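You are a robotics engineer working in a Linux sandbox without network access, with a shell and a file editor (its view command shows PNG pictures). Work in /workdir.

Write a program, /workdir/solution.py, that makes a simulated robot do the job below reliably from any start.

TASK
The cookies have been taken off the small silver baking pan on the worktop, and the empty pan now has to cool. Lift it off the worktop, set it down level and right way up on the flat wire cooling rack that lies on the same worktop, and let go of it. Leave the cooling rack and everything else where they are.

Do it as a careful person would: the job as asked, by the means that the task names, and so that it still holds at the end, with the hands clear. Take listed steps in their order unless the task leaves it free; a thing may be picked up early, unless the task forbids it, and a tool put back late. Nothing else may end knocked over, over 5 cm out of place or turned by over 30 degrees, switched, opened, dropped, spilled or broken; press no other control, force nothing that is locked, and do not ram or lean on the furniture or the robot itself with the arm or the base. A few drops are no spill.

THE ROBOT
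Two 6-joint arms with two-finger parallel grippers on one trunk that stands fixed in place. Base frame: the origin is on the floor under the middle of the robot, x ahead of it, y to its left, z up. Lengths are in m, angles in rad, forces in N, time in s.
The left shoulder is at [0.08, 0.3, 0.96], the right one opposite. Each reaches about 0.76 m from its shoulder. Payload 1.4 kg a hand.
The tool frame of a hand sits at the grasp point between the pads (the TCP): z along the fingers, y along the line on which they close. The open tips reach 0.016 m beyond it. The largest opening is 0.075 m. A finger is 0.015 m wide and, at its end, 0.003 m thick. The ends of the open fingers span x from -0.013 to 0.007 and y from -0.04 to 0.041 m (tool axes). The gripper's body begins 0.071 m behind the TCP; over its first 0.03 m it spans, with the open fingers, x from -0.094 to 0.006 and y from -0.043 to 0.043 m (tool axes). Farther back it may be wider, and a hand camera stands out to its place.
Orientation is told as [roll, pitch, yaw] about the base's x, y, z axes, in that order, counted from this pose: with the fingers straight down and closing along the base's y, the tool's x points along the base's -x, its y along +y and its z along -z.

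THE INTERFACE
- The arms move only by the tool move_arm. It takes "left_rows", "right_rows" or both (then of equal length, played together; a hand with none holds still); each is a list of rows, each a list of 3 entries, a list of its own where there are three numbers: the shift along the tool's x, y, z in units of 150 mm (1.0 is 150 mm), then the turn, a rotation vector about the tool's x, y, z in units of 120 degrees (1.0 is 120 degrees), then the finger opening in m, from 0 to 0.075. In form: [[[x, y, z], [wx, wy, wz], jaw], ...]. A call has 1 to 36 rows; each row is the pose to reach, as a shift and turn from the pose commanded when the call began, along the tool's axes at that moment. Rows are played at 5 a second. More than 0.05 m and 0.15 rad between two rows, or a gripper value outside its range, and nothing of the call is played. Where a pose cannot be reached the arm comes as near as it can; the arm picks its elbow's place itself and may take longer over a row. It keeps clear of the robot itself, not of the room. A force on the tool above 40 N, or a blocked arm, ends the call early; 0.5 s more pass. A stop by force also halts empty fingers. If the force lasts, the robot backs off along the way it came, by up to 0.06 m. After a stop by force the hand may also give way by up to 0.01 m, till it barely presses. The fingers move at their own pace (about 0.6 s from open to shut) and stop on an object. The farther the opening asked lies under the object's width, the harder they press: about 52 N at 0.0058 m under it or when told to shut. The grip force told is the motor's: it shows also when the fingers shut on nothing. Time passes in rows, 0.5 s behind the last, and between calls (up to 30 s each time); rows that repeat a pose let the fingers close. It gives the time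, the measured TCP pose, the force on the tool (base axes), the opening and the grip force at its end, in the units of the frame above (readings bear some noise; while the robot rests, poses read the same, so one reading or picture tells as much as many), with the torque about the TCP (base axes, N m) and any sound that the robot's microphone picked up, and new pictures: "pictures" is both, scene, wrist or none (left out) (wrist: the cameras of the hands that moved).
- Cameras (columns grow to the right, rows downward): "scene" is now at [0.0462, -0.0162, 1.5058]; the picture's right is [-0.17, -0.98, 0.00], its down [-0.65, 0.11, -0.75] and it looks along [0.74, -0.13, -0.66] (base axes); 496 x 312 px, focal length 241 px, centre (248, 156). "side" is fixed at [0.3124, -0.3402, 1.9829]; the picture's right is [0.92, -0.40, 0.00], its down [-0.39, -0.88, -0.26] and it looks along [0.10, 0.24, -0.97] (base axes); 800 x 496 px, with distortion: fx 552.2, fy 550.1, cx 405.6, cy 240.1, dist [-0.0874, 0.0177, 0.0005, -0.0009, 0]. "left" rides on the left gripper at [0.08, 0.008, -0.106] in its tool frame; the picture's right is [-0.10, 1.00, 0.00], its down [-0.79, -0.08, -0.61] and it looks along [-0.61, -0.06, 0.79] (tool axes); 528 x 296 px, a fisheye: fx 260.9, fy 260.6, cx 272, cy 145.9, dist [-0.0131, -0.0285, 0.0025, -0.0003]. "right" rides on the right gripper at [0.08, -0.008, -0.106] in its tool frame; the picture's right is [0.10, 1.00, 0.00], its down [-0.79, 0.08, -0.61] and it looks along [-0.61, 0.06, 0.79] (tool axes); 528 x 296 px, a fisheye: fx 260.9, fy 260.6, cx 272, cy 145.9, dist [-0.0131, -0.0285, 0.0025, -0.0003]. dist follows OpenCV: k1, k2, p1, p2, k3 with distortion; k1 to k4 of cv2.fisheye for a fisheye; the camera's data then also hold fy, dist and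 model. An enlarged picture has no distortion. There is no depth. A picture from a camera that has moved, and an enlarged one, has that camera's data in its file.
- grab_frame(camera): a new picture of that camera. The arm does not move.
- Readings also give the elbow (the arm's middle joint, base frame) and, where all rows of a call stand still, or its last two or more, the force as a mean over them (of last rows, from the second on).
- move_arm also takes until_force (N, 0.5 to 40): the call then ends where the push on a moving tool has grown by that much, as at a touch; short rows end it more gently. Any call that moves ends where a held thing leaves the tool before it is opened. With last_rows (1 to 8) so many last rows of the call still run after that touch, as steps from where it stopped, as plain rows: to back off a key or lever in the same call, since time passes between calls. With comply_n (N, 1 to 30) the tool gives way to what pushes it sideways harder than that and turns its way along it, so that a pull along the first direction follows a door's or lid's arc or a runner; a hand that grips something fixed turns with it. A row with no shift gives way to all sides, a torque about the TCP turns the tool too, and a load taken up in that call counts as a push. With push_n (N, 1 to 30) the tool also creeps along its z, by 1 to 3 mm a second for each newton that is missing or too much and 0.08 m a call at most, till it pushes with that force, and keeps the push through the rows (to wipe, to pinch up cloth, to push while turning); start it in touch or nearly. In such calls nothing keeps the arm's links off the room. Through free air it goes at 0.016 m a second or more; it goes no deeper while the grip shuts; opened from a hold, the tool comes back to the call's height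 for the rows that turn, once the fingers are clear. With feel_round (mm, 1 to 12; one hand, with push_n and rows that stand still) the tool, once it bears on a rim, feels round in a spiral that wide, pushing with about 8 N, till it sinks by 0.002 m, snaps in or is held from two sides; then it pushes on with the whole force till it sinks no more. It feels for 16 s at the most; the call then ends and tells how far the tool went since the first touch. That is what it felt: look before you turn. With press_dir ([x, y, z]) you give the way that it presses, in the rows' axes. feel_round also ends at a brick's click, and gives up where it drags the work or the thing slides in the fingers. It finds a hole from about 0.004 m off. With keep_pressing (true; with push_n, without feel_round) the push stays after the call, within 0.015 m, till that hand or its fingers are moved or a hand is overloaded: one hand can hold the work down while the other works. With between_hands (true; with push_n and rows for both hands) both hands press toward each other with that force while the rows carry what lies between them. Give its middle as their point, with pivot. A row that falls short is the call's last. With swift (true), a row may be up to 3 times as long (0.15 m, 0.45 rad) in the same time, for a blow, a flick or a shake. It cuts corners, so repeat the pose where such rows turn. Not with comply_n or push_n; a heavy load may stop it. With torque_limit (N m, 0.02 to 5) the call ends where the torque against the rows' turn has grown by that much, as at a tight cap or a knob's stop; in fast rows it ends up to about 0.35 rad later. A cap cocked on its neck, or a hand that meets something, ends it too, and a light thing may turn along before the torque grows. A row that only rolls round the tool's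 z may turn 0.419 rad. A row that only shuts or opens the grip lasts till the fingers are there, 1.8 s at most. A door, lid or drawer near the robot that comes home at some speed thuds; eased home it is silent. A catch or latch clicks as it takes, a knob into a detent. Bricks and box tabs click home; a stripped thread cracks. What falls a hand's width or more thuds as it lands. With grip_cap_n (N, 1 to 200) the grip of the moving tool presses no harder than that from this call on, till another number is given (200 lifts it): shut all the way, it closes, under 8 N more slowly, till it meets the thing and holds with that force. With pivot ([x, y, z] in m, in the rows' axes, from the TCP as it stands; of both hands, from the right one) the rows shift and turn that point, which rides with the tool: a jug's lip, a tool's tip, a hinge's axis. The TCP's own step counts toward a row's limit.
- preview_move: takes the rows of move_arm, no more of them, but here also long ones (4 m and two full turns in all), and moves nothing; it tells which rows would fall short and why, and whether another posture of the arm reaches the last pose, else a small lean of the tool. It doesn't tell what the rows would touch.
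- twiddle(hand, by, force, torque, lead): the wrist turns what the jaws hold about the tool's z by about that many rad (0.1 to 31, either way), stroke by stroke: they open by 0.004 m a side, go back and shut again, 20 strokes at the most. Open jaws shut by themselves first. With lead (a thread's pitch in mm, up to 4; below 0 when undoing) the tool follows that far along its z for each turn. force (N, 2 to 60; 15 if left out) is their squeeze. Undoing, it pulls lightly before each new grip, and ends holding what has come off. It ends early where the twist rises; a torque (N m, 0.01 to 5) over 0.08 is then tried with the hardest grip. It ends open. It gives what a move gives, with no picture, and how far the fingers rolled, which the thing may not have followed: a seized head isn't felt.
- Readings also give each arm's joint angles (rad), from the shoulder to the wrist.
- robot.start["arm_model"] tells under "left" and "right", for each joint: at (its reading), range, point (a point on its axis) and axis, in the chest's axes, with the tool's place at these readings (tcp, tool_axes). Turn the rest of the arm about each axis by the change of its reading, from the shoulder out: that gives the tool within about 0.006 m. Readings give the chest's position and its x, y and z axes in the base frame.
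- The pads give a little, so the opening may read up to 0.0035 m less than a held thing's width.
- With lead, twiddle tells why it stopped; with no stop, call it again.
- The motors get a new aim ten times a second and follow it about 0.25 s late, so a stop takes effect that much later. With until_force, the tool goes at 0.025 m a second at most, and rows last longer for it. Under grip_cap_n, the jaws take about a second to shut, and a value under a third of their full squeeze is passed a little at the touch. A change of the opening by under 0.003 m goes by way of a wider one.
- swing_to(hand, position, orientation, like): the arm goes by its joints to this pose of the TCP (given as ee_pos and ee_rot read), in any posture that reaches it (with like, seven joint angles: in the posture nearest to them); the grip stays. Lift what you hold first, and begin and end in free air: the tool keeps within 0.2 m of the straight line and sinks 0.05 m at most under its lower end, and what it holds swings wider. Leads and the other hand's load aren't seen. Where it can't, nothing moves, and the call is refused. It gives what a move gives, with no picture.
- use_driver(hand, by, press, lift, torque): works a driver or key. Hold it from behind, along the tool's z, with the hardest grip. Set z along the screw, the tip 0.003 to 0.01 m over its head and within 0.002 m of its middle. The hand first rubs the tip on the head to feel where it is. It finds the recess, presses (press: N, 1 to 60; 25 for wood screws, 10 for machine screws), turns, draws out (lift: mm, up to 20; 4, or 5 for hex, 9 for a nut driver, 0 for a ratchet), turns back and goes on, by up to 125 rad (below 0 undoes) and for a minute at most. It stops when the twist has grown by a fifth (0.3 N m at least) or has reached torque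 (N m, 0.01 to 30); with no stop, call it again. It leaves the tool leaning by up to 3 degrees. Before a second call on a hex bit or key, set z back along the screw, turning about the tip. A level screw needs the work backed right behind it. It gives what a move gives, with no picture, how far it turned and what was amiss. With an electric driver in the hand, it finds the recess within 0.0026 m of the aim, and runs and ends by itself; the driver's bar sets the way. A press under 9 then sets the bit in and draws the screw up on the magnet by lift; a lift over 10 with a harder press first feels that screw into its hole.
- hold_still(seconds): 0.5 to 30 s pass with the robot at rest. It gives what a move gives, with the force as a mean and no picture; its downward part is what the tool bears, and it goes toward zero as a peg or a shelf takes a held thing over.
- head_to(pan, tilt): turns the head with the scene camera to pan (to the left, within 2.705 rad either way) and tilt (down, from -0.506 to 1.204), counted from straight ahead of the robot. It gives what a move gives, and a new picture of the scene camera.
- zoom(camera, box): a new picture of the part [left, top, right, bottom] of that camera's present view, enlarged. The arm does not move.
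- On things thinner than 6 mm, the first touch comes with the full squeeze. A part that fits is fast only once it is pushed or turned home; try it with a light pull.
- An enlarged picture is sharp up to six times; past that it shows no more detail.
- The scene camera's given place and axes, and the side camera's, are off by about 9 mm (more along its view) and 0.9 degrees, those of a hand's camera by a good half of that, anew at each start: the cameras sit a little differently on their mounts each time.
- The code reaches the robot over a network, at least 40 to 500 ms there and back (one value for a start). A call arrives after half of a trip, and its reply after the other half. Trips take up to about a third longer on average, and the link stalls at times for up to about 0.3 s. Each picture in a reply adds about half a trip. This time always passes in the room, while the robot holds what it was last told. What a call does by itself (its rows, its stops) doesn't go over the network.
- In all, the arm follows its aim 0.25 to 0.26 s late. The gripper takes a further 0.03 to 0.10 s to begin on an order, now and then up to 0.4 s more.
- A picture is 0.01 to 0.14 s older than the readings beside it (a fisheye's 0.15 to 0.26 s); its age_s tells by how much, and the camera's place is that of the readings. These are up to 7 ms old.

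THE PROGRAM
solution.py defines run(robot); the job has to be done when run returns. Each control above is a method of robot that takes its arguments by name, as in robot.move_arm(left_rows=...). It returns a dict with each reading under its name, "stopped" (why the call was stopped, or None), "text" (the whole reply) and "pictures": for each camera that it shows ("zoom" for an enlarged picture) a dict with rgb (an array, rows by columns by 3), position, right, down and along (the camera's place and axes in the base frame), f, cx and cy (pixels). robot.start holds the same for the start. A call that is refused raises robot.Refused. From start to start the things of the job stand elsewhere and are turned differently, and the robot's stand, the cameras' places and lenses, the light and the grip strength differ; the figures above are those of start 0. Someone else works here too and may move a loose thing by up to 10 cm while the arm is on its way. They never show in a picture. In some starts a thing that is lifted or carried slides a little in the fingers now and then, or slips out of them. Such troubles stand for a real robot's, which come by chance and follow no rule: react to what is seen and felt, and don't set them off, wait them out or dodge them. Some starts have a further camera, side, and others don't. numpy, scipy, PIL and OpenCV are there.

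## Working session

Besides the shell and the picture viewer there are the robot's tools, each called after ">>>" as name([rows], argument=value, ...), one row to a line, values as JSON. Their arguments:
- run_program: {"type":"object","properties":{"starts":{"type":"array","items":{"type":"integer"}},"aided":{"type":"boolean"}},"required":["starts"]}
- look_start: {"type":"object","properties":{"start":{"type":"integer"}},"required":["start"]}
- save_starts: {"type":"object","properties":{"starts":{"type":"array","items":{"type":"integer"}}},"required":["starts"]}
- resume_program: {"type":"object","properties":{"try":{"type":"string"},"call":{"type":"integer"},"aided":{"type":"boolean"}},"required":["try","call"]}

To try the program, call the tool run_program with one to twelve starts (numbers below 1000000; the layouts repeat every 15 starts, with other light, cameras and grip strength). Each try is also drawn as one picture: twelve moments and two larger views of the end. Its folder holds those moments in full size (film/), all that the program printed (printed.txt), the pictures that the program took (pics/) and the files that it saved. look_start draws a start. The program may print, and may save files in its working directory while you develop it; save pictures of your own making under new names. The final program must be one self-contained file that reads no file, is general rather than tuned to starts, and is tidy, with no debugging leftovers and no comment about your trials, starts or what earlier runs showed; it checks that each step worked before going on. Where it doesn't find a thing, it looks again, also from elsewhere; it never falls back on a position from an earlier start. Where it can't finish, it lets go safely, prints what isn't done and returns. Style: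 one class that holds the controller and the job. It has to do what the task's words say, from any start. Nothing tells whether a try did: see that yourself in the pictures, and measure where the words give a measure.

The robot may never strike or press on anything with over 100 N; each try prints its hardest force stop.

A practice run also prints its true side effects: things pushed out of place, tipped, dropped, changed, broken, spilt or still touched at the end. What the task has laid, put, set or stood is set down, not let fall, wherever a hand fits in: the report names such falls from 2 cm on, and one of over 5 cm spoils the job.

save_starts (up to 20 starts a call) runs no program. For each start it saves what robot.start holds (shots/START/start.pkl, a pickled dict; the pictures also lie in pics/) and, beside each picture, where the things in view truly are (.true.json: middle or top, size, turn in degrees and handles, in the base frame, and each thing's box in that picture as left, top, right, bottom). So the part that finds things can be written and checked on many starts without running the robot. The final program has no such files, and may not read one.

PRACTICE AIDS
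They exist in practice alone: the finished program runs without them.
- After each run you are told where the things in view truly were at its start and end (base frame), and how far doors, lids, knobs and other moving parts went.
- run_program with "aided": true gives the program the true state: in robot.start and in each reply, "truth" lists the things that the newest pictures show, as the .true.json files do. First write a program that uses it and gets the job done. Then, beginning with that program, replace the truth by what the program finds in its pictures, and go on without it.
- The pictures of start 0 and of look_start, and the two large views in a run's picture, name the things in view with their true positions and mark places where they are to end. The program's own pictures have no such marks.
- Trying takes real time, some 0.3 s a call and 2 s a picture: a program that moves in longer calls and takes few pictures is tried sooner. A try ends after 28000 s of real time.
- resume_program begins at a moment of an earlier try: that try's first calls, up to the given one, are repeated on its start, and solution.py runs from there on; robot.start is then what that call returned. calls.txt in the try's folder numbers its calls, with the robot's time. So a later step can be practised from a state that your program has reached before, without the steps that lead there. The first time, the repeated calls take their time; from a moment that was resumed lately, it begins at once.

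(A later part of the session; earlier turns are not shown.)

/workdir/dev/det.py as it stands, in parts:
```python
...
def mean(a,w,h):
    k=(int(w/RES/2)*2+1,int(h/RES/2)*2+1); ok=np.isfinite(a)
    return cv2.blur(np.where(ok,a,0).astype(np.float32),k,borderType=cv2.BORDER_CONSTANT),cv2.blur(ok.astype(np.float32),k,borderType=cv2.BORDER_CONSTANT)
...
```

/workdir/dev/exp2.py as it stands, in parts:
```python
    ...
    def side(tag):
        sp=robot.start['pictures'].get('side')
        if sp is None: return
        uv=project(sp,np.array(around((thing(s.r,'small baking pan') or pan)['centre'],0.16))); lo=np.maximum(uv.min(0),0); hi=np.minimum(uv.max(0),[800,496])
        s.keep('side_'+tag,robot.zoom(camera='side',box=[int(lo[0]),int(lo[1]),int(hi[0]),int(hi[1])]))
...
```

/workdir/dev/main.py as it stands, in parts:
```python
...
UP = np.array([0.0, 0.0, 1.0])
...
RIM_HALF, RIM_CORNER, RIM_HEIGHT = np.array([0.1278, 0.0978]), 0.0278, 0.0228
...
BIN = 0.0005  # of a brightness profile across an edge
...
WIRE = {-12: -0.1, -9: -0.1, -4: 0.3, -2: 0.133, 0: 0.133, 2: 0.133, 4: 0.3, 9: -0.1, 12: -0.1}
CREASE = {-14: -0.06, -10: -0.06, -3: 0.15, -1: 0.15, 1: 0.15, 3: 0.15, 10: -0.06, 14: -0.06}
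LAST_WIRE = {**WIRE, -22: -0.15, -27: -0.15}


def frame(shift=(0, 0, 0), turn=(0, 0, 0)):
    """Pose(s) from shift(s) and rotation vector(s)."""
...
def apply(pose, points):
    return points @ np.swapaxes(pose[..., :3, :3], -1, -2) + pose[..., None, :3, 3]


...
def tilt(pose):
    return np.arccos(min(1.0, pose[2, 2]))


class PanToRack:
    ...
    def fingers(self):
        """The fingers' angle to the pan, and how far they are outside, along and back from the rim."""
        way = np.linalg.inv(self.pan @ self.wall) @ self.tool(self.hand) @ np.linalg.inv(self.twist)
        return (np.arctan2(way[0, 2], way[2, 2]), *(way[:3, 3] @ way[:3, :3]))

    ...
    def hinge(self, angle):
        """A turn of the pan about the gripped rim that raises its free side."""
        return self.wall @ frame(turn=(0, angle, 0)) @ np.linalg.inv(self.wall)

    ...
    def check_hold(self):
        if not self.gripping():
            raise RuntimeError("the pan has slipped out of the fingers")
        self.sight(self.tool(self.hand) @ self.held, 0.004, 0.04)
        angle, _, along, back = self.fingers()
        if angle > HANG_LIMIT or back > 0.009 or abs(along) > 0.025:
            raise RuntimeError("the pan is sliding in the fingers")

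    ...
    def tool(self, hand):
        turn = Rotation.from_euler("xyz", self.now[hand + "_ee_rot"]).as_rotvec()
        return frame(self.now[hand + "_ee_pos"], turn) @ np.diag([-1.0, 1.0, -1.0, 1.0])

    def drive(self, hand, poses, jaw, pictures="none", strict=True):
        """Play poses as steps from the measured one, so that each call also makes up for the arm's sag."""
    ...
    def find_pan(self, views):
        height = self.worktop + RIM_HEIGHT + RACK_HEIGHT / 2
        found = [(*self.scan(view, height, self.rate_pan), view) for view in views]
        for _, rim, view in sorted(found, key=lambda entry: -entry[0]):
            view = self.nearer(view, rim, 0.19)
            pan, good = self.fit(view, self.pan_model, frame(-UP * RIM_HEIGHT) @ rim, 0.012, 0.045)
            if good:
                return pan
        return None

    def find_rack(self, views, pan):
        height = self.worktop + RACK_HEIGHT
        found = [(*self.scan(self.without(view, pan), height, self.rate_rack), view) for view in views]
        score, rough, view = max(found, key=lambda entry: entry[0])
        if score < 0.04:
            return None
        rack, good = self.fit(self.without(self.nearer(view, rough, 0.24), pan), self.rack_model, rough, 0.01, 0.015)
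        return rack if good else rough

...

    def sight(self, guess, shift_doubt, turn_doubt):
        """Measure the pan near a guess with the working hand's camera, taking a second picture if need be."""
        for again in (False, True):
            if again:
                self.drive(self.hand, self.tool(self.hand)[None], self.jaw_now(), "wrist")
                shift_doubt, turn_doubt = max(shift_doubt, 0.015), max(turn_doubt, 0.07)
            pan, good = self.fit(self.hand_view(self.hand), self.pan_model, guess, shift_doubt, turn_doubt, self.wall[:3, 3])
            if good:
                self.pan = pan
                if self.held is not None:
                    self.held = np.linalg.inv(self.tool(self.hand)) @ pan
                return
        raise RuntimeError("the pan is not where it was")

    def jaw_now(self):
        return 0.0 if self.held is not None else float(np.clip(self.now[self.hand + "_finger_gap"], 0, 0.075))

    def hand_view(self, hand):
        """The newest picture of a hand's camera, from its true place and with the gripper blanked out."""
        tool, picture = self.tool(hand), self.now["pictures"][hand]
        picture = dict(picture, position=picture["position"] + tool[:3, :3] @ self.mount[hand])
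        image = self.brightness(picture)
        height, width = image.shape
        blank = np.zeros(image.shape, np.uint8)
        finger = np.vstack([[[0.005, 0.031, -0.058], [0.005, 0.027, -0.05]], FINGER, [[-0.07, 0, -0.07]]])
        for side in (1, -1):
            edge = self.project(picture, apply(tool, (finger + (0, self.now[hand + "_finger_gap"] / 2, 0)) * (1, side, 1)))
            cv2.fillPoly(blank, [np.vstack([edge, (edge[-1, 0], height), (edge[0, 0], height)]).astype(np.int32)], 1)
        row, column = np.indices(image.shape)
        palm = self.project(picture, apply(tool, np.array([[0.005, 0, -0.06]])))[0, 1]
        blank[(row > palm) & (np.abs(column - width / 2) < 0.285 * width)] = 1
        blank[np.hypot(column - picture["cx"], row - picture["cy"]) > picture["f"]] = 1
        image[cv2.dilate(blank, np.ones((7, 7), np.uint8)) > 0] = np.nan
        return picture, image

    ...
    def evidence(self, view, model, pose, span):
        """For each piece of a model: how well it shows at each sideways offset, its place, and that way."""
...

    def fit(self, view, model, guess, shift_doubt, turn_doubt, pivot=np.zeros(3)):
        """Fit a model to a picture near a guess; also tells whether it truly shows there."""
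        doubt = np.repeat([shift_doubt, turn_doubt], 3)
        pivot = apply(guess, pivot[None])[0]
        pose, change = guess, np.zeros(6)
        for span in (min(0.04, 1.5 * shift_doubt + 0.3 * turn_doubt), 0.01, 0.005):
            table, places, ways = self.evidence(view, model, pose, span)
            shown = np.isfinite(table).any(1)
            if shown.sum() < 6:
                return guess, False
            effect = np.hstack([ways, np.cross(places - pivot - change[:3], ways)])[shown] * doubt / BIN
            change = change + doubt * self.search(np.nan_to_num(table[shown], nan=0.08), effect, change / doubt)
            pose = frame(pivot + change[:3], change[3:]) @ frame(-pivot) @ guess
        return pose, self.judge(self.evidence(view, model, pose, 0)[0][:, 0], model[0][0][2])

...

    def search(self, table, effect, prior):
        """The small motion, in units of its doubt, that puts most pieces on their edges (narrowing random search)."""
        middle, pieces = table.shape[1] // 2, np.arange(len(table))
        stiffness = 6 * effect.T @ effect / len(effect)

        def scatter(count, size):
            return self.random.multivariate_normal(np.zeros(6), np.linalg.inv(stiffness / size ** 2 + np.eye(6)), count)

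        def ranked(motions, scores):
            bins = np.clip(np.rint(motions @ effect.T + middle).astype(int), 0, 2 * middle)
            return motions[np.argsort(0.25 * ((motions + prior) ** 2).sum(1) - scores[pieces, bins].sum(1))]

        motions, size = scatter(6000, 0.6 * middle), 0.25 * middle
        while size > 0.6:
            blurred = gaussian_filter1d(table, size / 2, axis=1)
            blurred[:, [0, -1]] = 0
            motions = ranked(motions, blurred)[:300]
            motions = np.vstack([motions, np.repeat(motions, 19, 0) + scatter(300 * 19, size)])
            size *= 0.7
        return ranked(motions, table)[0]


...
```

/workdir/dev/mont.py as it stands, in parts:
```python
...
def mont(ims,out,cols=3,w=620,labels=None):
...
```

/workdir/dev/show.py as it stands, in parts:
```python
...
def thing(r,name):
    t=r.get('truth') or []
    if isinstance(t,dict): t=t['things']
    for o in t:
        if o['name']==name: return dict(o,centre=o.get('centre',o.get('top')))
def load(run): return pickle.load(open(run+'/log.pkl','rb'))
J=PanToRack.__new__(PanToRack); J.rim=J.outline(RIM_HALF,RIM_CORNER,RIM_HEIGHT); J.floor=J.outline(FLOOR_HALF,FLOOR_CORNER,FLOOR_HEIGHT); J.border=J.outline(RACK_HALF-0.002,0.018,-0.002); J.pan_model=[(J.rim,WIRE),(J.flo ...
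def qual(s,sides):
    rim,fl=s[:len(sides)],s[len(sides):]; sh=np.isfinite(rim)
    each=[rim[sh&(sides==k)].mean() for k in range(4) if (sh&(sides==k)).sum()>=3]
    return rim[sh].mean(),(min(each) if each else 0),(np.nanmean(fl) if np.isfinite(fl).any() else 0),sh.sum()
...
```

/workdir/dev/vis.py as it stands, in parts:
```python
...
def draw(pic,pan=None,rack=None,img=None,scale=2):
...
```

View /workdir/pics/m1.png

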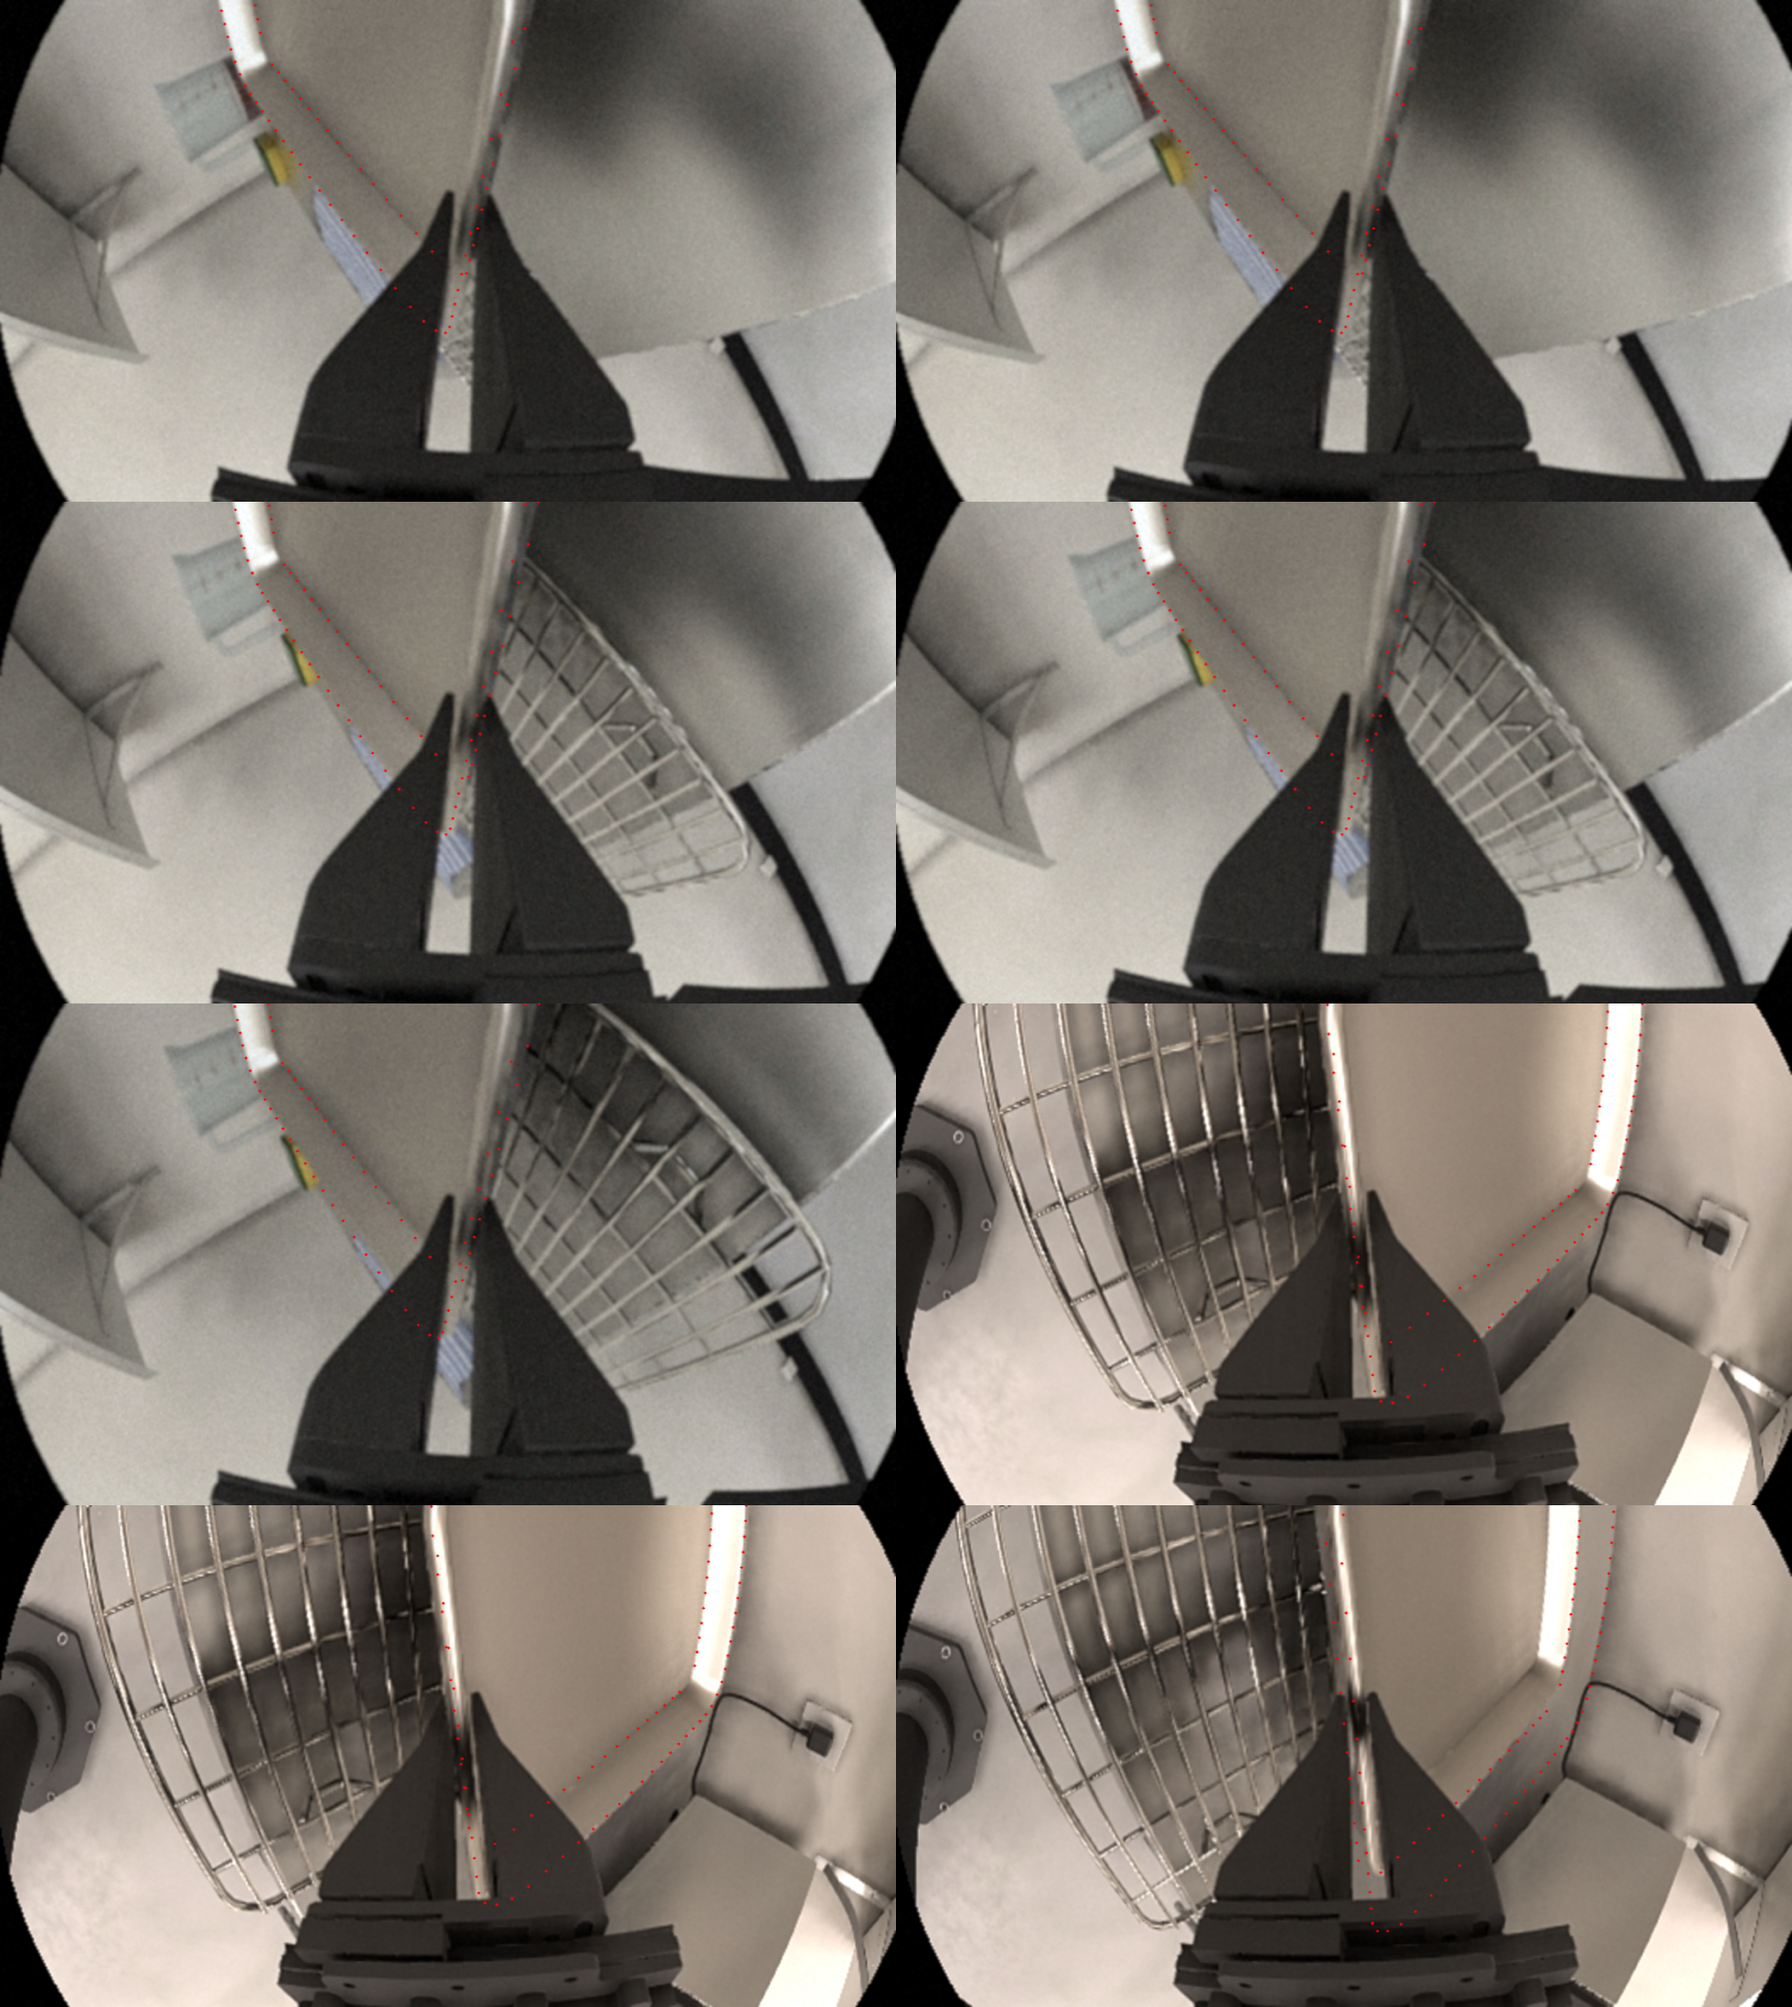

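View /workdir/pics/m0.png

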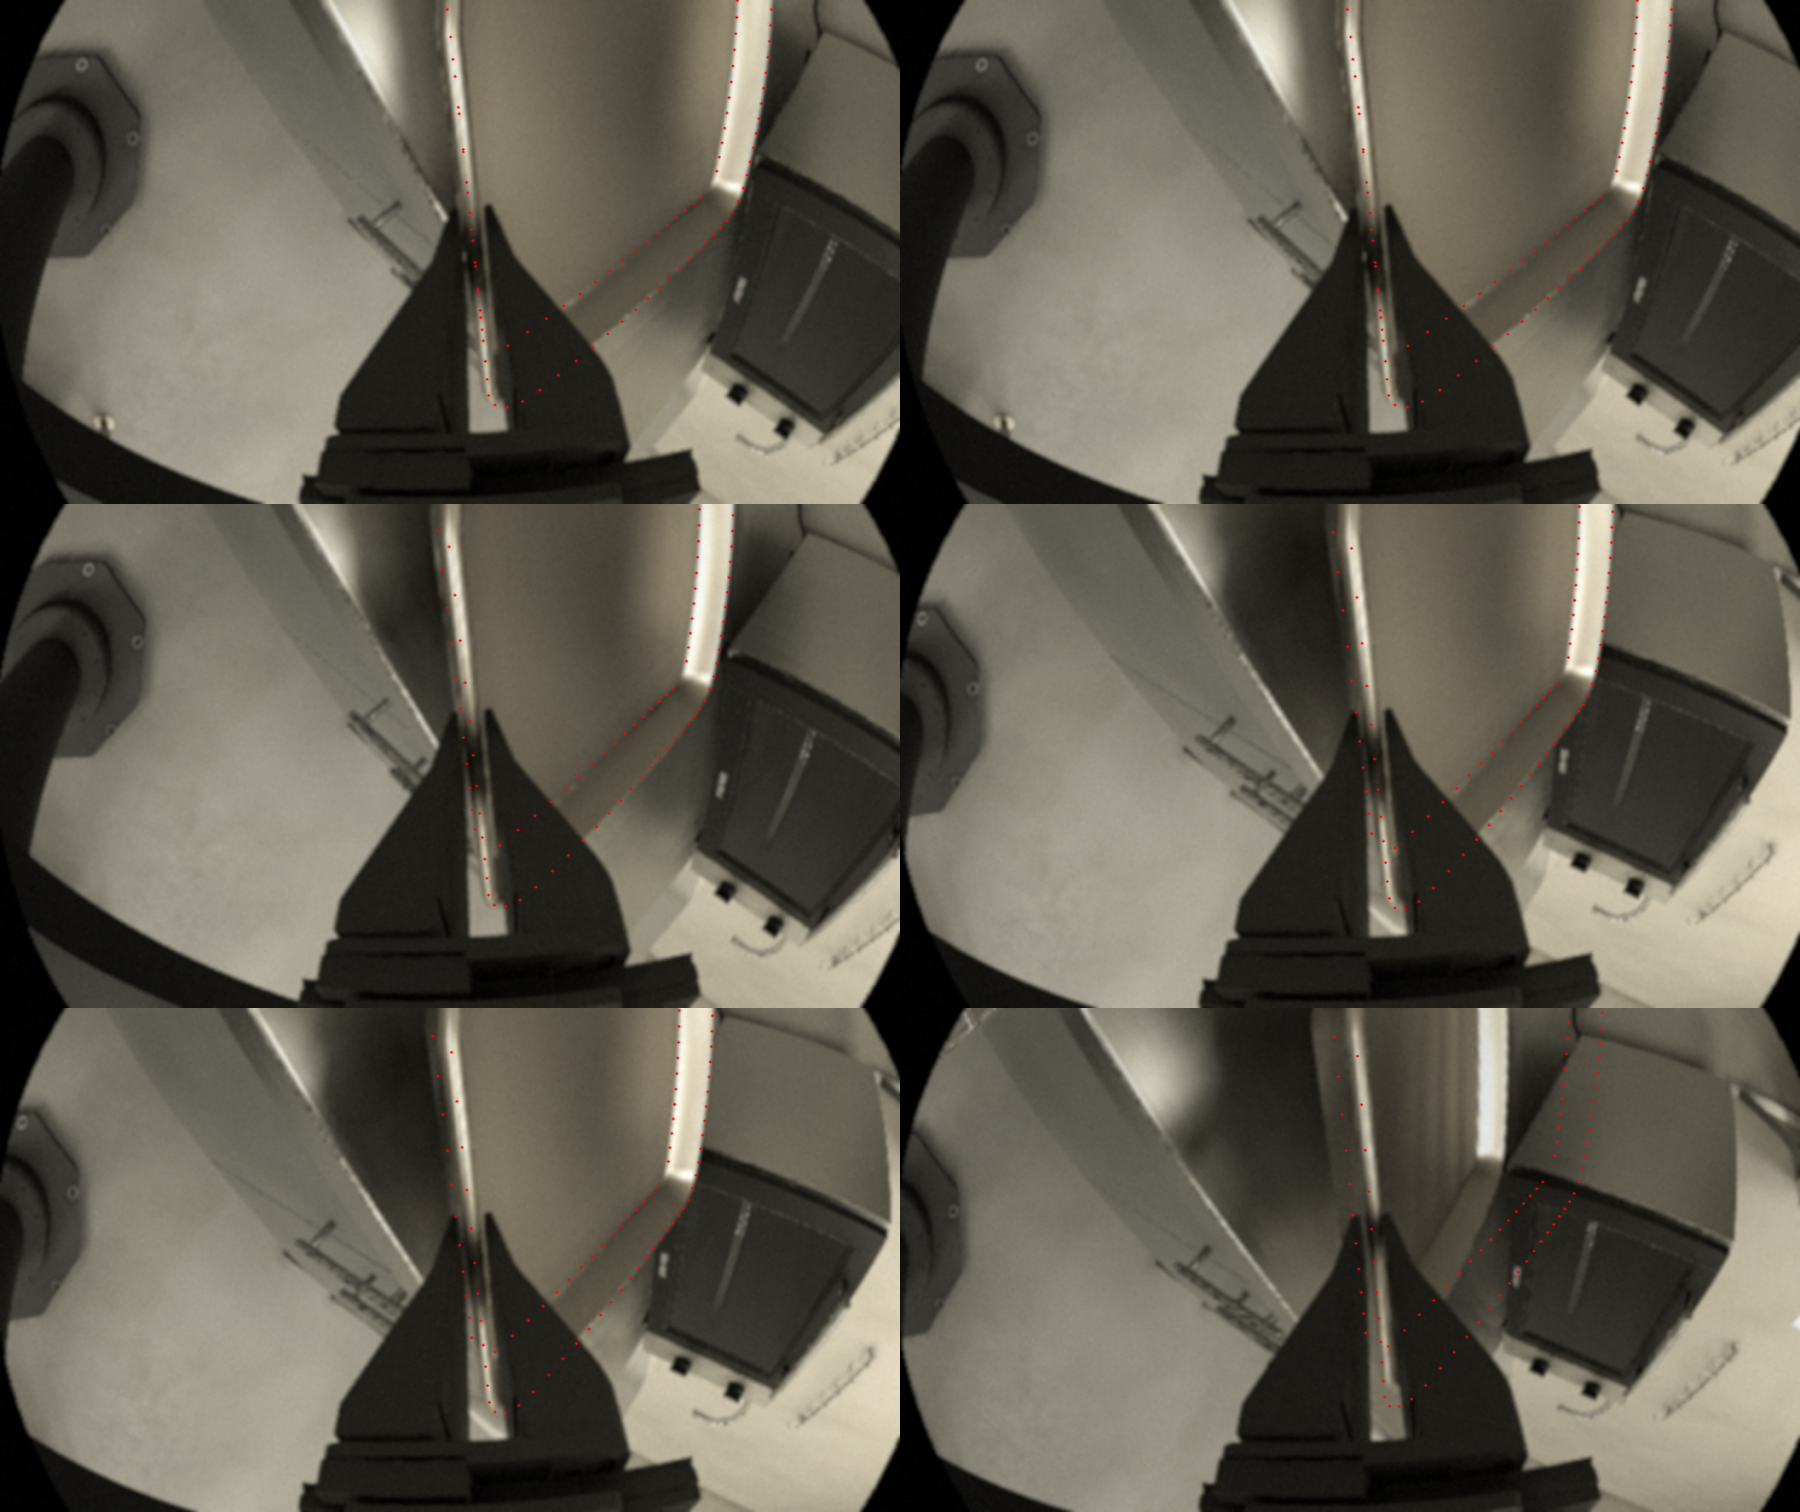

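```bash
cd /workdir; python3 - <<'E'
s=open('dev/main.py').read()
a=s.index('    def sight(self, guess'); b=s.index('    def hand_view(self')
s=s[:a]+'''    def sight(self, guess, shift_doubt, turn_doubt):
        """Measure the pan near a guess with the working hand's camera, taking a second picture if need be."""
        if self.held is None:  # it may have been pushed
            tries, least = [(guess, shift_doubt, turn_doubt), (guess, 0.018, 0.06)], CLEAR_FIT
        else:  # it may have swung about the rim
            tries = [(guess @ self.hinge(-sink), shift_doubt, turn_doubt) for sink in (0, 0.08, 0.16, 0.24, 0.32, -0.08)]
            least = FAIR_FIT
        for again in (False, True):
            if again:
                jaw = min(self.now[self.hand + "_finger_gap"], 0.075) if self.held is None else 0.0
                self.drive(self.hand, self.tool(self.hand)[None], jaw, "wrist")
            view = self.hand_view(self.hand)
            first, *others = [self.fit(view, self.pan_model, *attempt, self.wall) for attempt in tries]
            pan, quality = max(first, *others, key=lambda fit: fit[1] + 0.03 * (fit is first))
            if quality > least:
                self.pan = pan
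                if self.held is not None:
                    self.held = np.linalg.inv(self.tool(self.hand)) @ pan
                return
        raise RuntimeError("the pan is not where it was")

'''+s[b:]
a=s.index('    def fit(self, view'); b=s.index('    def search(self')
s=s[:a]+'''    def fit(self, view, model, guess, shift_doubt, turn_doubt, pivot=np.eye(4)):
        """Fit a model to a picture near a guess, with doubts in the axes of a pivot on it; gives pose and quality."""
        doubt = np.hstack([np.full(3, shift_doubt), np.full(3, turn_doubt)])
        pose, change = guess, np.zeros(6)
        for span in (min(0.04, 1.5 * doubt[:3].max() + 0.3 * doubt[3:].max()), 0.01, 0.005):
            table, places, ways = self.evidence(view, model, pose, span)
            shown = np.isfinite(table).any(1)
            if shown.sum() < 6:
                return guess, 0.0
            inward = np.linalg.inv(guess @ pivot)
            places, ways = apply(inward, places) - change[:3], ways @ inward[:3, :3].T
            effect = np.hstack([ways, np.cross(places, ways)])[shown] * doubt / BIN
            change = change + doubt * self.search(np.nan_to_num(table[shown], nan=0.08), effect, change / doubt)
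            pose = guess @ pivot @ frame(change[:3], change[3:]) @ np.linalg.inv(pivot)
        return pose, self.judge(self.evidence(view, model, pose, 0)[0][:, 0], model[0][0][2])

    @staticmethod
    def judge(scores, sides):
        """How well the outermost curve shows, as a whole and on its weakest side."""
        scores = scores[:len(sides)]
        shown = np.isfinite(scores)
        each = [scores[shown & (sides == side)].mean() for side in range(4) if (shown & (sides == side)).sum() >= 3]
        return min(scores[shown].mean(), min(each) + 0.16) if shown.sum() >= 9 else 0.0

'''+s[b:]
s=s.replace('''            pan, good = self.fit(view, self.pan_model, frame(-UP * RIM_HEIGHT) @ rim, 0.012, 0.045)
            if good:''','''            pan, quality = self.fit(view, self.pan_model, frame(-UP * RIM_HEIGHT) @ rim, 0.012, 0.045)
            if quality > CLEAR_FIT:''')
s=s.replace("rack, good = self.fit(","rack, quality = self.fit(").replace("return rack if good else rough","return rack if quality > CLEAR_FIT else rough")
s=s.replace('''LAST_WIRE = {**WIRE, -22: -0.15, -27: -0.15}
''','''LAST_WIRE = {**WIRE, -22: -0.15, -27: -0.15}
CLEAR_FIT, FAIR_FIT = 0.36, 0.28  # quality needed of a thing that is sought, and of one that is held
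''')
s=s.replace("self.sight(self.tool(self.hand) @ self.held, 0.004, 0.04)","self.sight(self.tool(self.hand) @ self.held, 0.004, (0.03, 0.04, 0.02))")
open('dev/main.py','w').write(s)
E
cat > dev/ds.py <<'E'
# dataset of held looks
from show import *; import glob
out=[]
for run in sorted(glob.glob('runs/01[0-9]_*')):
    L=load(run); last=None; prev=None
    for i,e in enumerate(L):
        if e['kind']=='call' and e['name']=='move_arm': last=e
        if e['kind']=='judge': q=qual(*e['args'])
        if e['kind']=='sight':
            r=last['r']; h=e['hand']; t=thing(r,'small baking pan')
            if e['held'] is not None and prev is not None and prev['held'] is not None and t:
                now={k:v for k,v in r.items() if k!='truth'}; now['pictures']={h:r['pictures'][h]}
                out.append(dict(run=run,i=i,now=now,hand=h,wall=e['wall'],twist=e['twist'],held0=prev['held'],pan=e['pan'],slant=e['slant'],mount=L[0]['mount'],t=t,q=q,stack=last['stack']))
            prev=e
        if e['kind']=='survey': prev=None
pickle.dump(out,open('dev/held.pkl','wb')); print(len(out))
E
python3 dev/ds.py
```

```text
Traceback (most recent call last):
  File "/workdir/dev/ds.py", line 8, in <module>
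    if e['kind']=='judge': q=qual(*e['args'])
                             ~~~~^^^^^^^^^^^^
TypeError: qual() missing 1 required positional argument: 'sides'
```

```bash
cd /workdir; sed -i "s/if e\['kind'\]=='judge': q=qual(\*e\['args'\])/if e['kind']=='judge': q=qual(e['args'][0],J.rim[2]) if len(e['args'][0])!=len(J.border[2]) else None/" dev/ds.py; python3 dev/ds.py
cat > dev/t5.py <<'E'
from show import *; import time
D=pickle.load(open('dev/held.pkl','rb'))
rng=np.random.default_rng(1)
corners=np.array([[x*.128,y*.098,0] for x in(1,-1) for y in(1,-1)])
def setup(d):
    J.now=d['now']; J.hand=d['hand']; J.wall=d['wall']; J.twist=d['twist']; J.mount=d['mount']; J.drive=lambda *a,**k:None
def cen(d,P): return (apply(P@np.linalg.inv(d['slant']),np.array([[0,0,.0125]]))[0]-d['t']['centre'])*1e3
if __name__=='__main__':
  mode=sys.argv[1]; step=int(sys.argv[2]); res=[]; t0=time.time()
  for d in D[::step]:
    setup(d); ref=d['pan']; J.held=d['held0']
    guess=J.tool(J.hand)@d['held0']
    if mode=='slide':
        if d['q'][0]<0.4 or d['q'][1]<0.2: continue
        sink=rng.uniform(0,0.33); way=frame(turn=(0,0.75,0))[:3,2]
        guess=ref@J.wall@frame(way*rng.uniform(0,0.008)+np.array([0,rng.normal()*0.002,0]),(rng.normal()*0.03,sink,0))@np.linalg.inv(J.wall)
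    try: J.sight(guess,0.004,(0.03,0.04,0.02)); P=J.pan
    except RuntimeError: P=None
    if P is None: print(d['run'],d['i'],'LOST',np.array(d['q'])*100); res.append(99); continue
    e=(apply(P,corners)-apply(ref,corners))*1e3; ez=np.abs(e[:,2]).max(); res.append(ez)
    if ez>6 or np.abs(e).max()>10: print(d['run'],d['i'],'ez %.0f exy %.0f'%(ez,np.abs(e[:,:2]).max()),'q',np.array(d['q'])*100,'old',cen(d,ref).round(),'new',cen(d,P).round(),'tilt true %s old %.0f new %.0f'%(d['t']['tilt'],*[np.degrees(tilt(X@np.linalg.inv(d['slant']))) for X in (ref,P)]),'a %.0f'%np.degrees(J.fingers()[0]))
  print(len(res),np.percentile(res,[50,90,97]),'t/look',(time.time()-t0)/len(res))
E
python3 dev/t5.py real 1 > /tmp/a.txt & python3 dev/t5.py slide 1 > /tmp/b.txt; wait; cat /tmp/a.txt; echo; cat /tmp/b.txt
```

```text
Traceback (most recent call last):
  File "/workdir/dev/ds.py", line 13, in <module>
    out.append(dict(run=run,i=i,now=now,hand=h,wall=e['wall'],twist=e['twist'],held0=prev['held'],pan=e['pan'],slant=e['slant'],mount=L[0]['mount'],t=t,q=q,stack=last['stack']))
                                                                                                                     ~^^^^^^^^^
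KeyError: 'slant'
Traceback (most recent call last):
  File "/workdir/dev/t5.py", line 2, in <module>
    D=pickle.load(open('dev/held.pkl','rb'))
                  ~~~~^^^^^^^^^^^^^^^^^^^^^
FileNotFoundError: [Errno 2] No such file or directory: 'dev/held.pkl'
Traceback (most recent call last):
  File "/workdir/dev/t5.py", line 2, in <module>
    D=pickle.load(open('dev/held.pkl','rb'))
                  ~~~~^^^^^^^^^^^^^^^^^^^^^
FileNotFoundError: [Errno 2] No such file or directory: 'dev/held.pkl'
```

```bash
cd /workdir; sed -i "s#runs/01\[0-9\]_\*#runs/01[1-9]_*#" dev/ds.py; python3 dev/ds.py; export OMP_NUM_THREADS=1 OPENBLAS_NUM_THREADS=1
python3 dev/t5.py real 1 > /tmp/a.txt 2>&1 & python3 dev/t5.py slide 1 > /tmp/b.txt 2>&1; wait; cat /tmp/a.txt; echo; cat /tmp/b.txt
```

```text
328
runs/013_start12 136 ez 6 exy 44 q [  41.6   31.9   17.7 1200. ] old [  9. -35.  -6.] new [ 0.  1. -8.] tilt true 1 old 2 new 1 a 51
runs/013_start12 258 ez 29 exy 21 q [  38.3   30.5   31.2 1400. ] old [-18.  -7.  41.] new [-16.  11.  22.] tilt true 5 old 1 new 6 a 50
runs/013_start12 263 ez 48 exy 5 q [  30.3   26.4   31.6 1400. ] old [-21.  -6.  40.] new [-22.  -8.  16.] tilt true 3 old 2 new 9 a 57
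runs/013_start12 276 ez 33 exy 20 q [  37.6   22.5   27.8 1500. ] old [-24. -20.  28.] new [-24.  -8.  15.] tilt true 2 old 4 new 8 a 56
runs/013_start12 280 ez 25 exy 8 q [  33.1   13.9   23.7 1500. ] old [-25. -26.  27.] new [-24. -21.  14.] tilt true 0 old 1 new 7 a 58
runs/013_start12 350 ez 1 exy 11 q [  44.3   32.1   23.2 1500. ] old [-3. -8. 15.] new [-2. -1. 15.] tilt true 1 old 0 new 1 a 37
runs/013_start6 98 ez 41 exy 44 q [  23.4    9.8   13.6 1500. ] old [-15. -28.  28.] new [-10.  14.  19.] tilt true 12 old 1 new 13 a 65
328 [1.1 2.5 3.6] t/look 0.3865343695733605

runs/011_start0 114 ez 7 exy 4 q [  49.1   44.8   29.1 1300. ] old [  3.  -6. -13.] new [-1. -4. -9.] tilt true 2 old 1 new 2 a 43
runs/011_start0 119 ez 6 exy 6 q [  46.6   43.8   33.5 1300. ] old [  4.  -7. -11.] new [ -1. -10.  -8.] tilt true 1 old 1 new 1 a 44
runs/011_start0 157 ez 7 exy 6 q [  50.5   32.5   29.6 1300. ] old [  6. -10. -11.] new [  1. -13.  -6.] tilt true 0 old 1 new 1 a 45
runs/011_start0 179 ez 7 exy 6 q [  48.7   28.9   30.6 1300. ] old [  5.  -7. -10.] new [  0. -10.  -6.] tilt true 1 old 1 new 1 a 43
runs/011_start0 197 ez 8 exy 5 q [  51.5   34.5   30.7 1300. ] old [ 3. -9. -9.] new [ 0. -9. -5.] tilt true 1 old 1 new 1 a 45
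runs/011_start0 326 ez 6 exy 5 q [  58.    49.6   25.2 1300. ] old [-0. 21. -5.] new [-4. 23. -2.] tilt true 1 old 0 new 1 a 48
runs/011_start0 344 ez 7 exy 6 q [  56.8   47.2   27.8 1300. ] old [-0. 21. -5.] new [-5. 23. -1.] tilt true 2 old 0 new 1 a 48
runs/011_start0 446 ez 8 exy 5 q [  64.1   53.4   28.3 1300. ] old [ 2.  9. -6.] new [-1. 12. -2.] tilt true 0 old 0 new 1 a 39
runs/011_start0 463 ez 7 exy 5 q [  60.6   53.1   28.8 1300. ] old [ 6.  8. -8.] new [ 1. 12. -4.] tilt true 1 old 1 new 1 a 43
runs/011_start0 475 ez 7 exy 5 q [  61.1   53.2   28.5 1300. ] old [  7.   9. -10.] new [ 3.  9. -7.] tilt true 1 old 1 new 1 a 42
runs/011_start0 501 ez 6 exy 4 q [  60.7   53.1   26.4 1300. ] old [  7.   7. -11.] new [ 4.  8. -7.] tilt true 1 old 1 new 1 a 43
runs/011_start0 649 ez 8 exy 7 q [  59.8   52.2   26.1 1300. ] old [ 5.  9. -9.] new [ 0. 12. -4.] tilt true 1 old 1 new 1 a 45
runs/011_start1 158 ez 7 exy 7 q [  48.2   43.    29.4 1500. ] old [ 4. -1. 10.] new [ 2.  5. 12.] tilt true 2 old 1 new 1 a 42
runs/012_start0 83 ez 6 exy 5 q [  59.    43.9   35.4 1400. ] old [  3.  -6. -15.] new [ -0.  -5. -12.] tilt true 1 old 0 new 2 a 41
runs/012_start0 92 ez 6 exy 8 q [  63.2   45.2   35.2 1400. ] old [  4.  -7. -14.] new [ -1.  -9. -11.] tilt true 2 old 2 new 0 a 42
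runs/012_start0 117 ez 8 exy 6 q [  55.4   41.8   29.3 1400. ] old [  5.  -9. -12.] new [ -0. -11.  -7.] tilt true 1 old 1 new 2 a 42
runs/012_start0 141 ez 6 exy 5 q [  53.5   31.1   34.9 1300. ] old [  6. -11. -14.] new [  6. -16. -11.] tilt true 1 old 0 new 1 a 42
runs/012_start0 146 ez 6 exy 2 q [  46.5   25.8   40.5 1300. ] old [  7. -11. -13.] new [  5. -13. -10.] tilt true 1 old 1 new 1 a 42
runs/012_start0 161 ez 8 exy 7 q [  52.1   33.    34.9 1400. ] old [  6.  -9. -14.] new [  5. -14.  -9.] tilt true 3 old 0 new 2 a 42
runs/012_start0 292 ez 6 exy 4 q [  46.8   41.    29.6 1400. ] old [  9. -10.  -9.] new [  7. -13.  -6.] tilt true 1 old 1 new 1 a 42
runs/012_start2 104 ez 8 exy 5 q [  48.1   39.5   24.5 1300. ] old [  3. -13. -16.] new [ -1. -14. -13.] tilt true 1 old 1 new 1 a 43
runs/012_start2 129 ez 9 exy 4 q [  42.8   30.3   26.7 1300. ] old [  3. -18. -14.] new [  1. -15. -10.] tilt true 1 old 1 new 4 a 43
runs/012_start3 99 ez 7 exy 7 q [  50.7   38.3   27.  1300. ] old [-0.  6.  7.] new [-5.  7. 11.] tilt true 2 old 2 new 2 a 44
runs/012_start3 108 ez 6 exy 7 q [  53.7   34.9   28.6 1300. ] old [1. 9. 8.] new [-4.  8. 12.] tilt true 1 old 1 new 0 a 43
runs/012_start4 89 ez 7 exy 5 q [  52.9   50.7   32.3 1200. ] old [5. 7. 2.] new [2. 8. 5.] tilt true 0 old 1 new 2 a 41
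runs/012_start7 127 ez 9 exy 7 q [  57.3   42.1   30.5 1300. ] old [ 5. 18. 14.] new [ 1. 17. 18.] tilt true 2 old 2 new 1 a 39
runs/012_start7 132 ez 8 exy 7 q [  56.7   47.3   29.2 1300. ] old [ 4. 19. 14.] new [ 0. 18. 18.] tilt true 2 old 1 new 1 a 39
runs/012_start7 142 ez 8 exy 7 q [  53.1   32.4   31.7 1300. ] old [ 3. 20. 15.] new [-2. 21. 19.] tilt true 3 old 2 new 2 a 39
runs/012_start7 147 ez 7 exy 4 q [  55.2   30.6   29.  1300. ] old [ 2. 18. 15.] new [-1. 17. 18.] tilt true 1 old 1 new 1 a 39
runs/012_start7 167 ez 9 exy 6 q [  54.8   46.1   33.1 1300. ] old [-3. 20. 16.] new [-9. 20. 19.] tilt true 2 old 2 new 1 a 38
runs/013_start10 70 ez 8 exy 6 q [  52.3   35.    29.9 1300. ] old [ 4.  9. -1.] new [0. 5. 3.] tilt true 0 old 0 new 1 a 39
runs/013_start10 98 ez 6 exy 5 q [  54.9   46.3   34.  1300. ] old [ 5. 11. -2.] new [1. 9. 1.] tilt true 1 old 1 new 1 a 39
runs/013_start10 108 ez 8 exy 5 q [  55.2   35.4   33.8 1300. ] old [2. 8. 0.] new [-3.  7.  4.] tilt true 1 old 0 new 2 a 40
runs/013_start10 113 ez 7 exy 7 q [  53.8   32.6   32.6 1300. ] old [1. 6. 2.] new [-1.  1.  6.] tilt true 0 old 1 new 1 a 40
runs/013_start12 75 ez 6 exy 3 q [  42.7   33.8   12.  1300. ] old [-2.  5. -6.] new [-3.  3. -4.] tilt true 7 old 6 new 7 a 43
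runs/013_start12 92 ez 8 exy 6 q [  44.6   31.1   18.5 1300. ] old [-0.  5. -7.] new [-2. -0. -4.] tilt true 0 old 1 new 1 a 46
runs/013_start12 97 ez 8 exy 4 q [  50.2   42.1   17.6 1300. ] old [-0.  2. -7.] new [-4.  2. -4.] tilt true 0 old 1 new 1 a 46
runs/013_start12 128 ez 7 exy 2 q [  40.8   29.3   19.  1300. ] old [ 0.  1. -9.] new [-1. -1. -9.] tilt true 2 old 2 new 2 a 52
runs/013_start12 136 ez 11 exy 14 q [  41.6   31.9   17.7 1200. ] old [  9. -35.  -6.] new [ -2. -28.  -4.] tilt true 1 old 2 new 2 a 52
runs/013_start13 367 ez 7 exy 4 q [  59.9   48.4   29.4 1500. ] old [ 0. 10.  6.] new [-3. 12.  9.] tilt true 4 old 3 new 5 a 43
316 [3.1 6.1 8.1] t/look 0.39453862890412533
```

```bash
cd /workdir; cat > dev/t6.py <<'E'
from t5 import *; from vis import draw; from mont import mont
ims=[]; held=None
for d in D:
    if d['run'].endswith(sys.argv[1]) and int(sys.argv[2])<=d['i']<=int(sys.argv[3]):
        setup(d); J.held=d['held0'] if held is None else held
        J.sight(J.tool(J.hand)@J.held,0.004,(0.03,0.04,0.02)); held=J.held; P=J.pan
        print(d['i'],np.array(J.fingers())*[57.3,1e3,1e3,1e3],cen(d,P),'tilt %.0f'%np.degrees(tilt(P@np.linalg.inv(d['slant']))),d['t']['tilt'],d['t']['foot_top_z'],d['t']['centre'],np.array(d['now'][d['hand']+'_ee_pos'])*1e3)
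        ims.append(draw(J.hand_view(J.hand)[0],P))
mont(ims,'pics/m0.png',2,900)
E
python3 dev/t6.py 013_start12 241 280
```

```text
241 [40.1  0.8  0.1 -8.9] [-4.5  4.7 14.7] tilt 1 1 [0.945, 0.973] [0.607, 0.132, 0.959] [480.6 120.2 969.9]
250 [40.4  1.1  0.6 -9.2] [-3.6  7.9 15.5] tilt 2 1 [0.946, 0.979] [0.603, 0.141, 0.962] [477.2 134.3 972.6]
258 [50.4 -0.2  2.2 -6.7] [-15.7  11.9  22.2] tilt 6 5 [0.926, 0.979] [0.615, 0.165, 0.952] [477.4 167.9 988.8]
263 [50.4  0.3  3.6 -5.3] [-15.2  15.1  21.1] tilt 3 3 [0.927, 0.968] [0.612, 0.204, 0.947] [472.7 211.9 977. ]
276 [49.4  2.4  4.7 -3.7] [-12.7  15.6  19.8] tilt 1 2 [0.927, 0.959] [0.61, 0.205, 0.943] [470.4 213.4 967.6]
280 [51.7  2.3  2.5 -3.5] [-14.8  11.3  19.4] tilt 2 0 [0.928, 0.953] [0.614, 0.223, 0.94] [473.  219.5 964.2]
```

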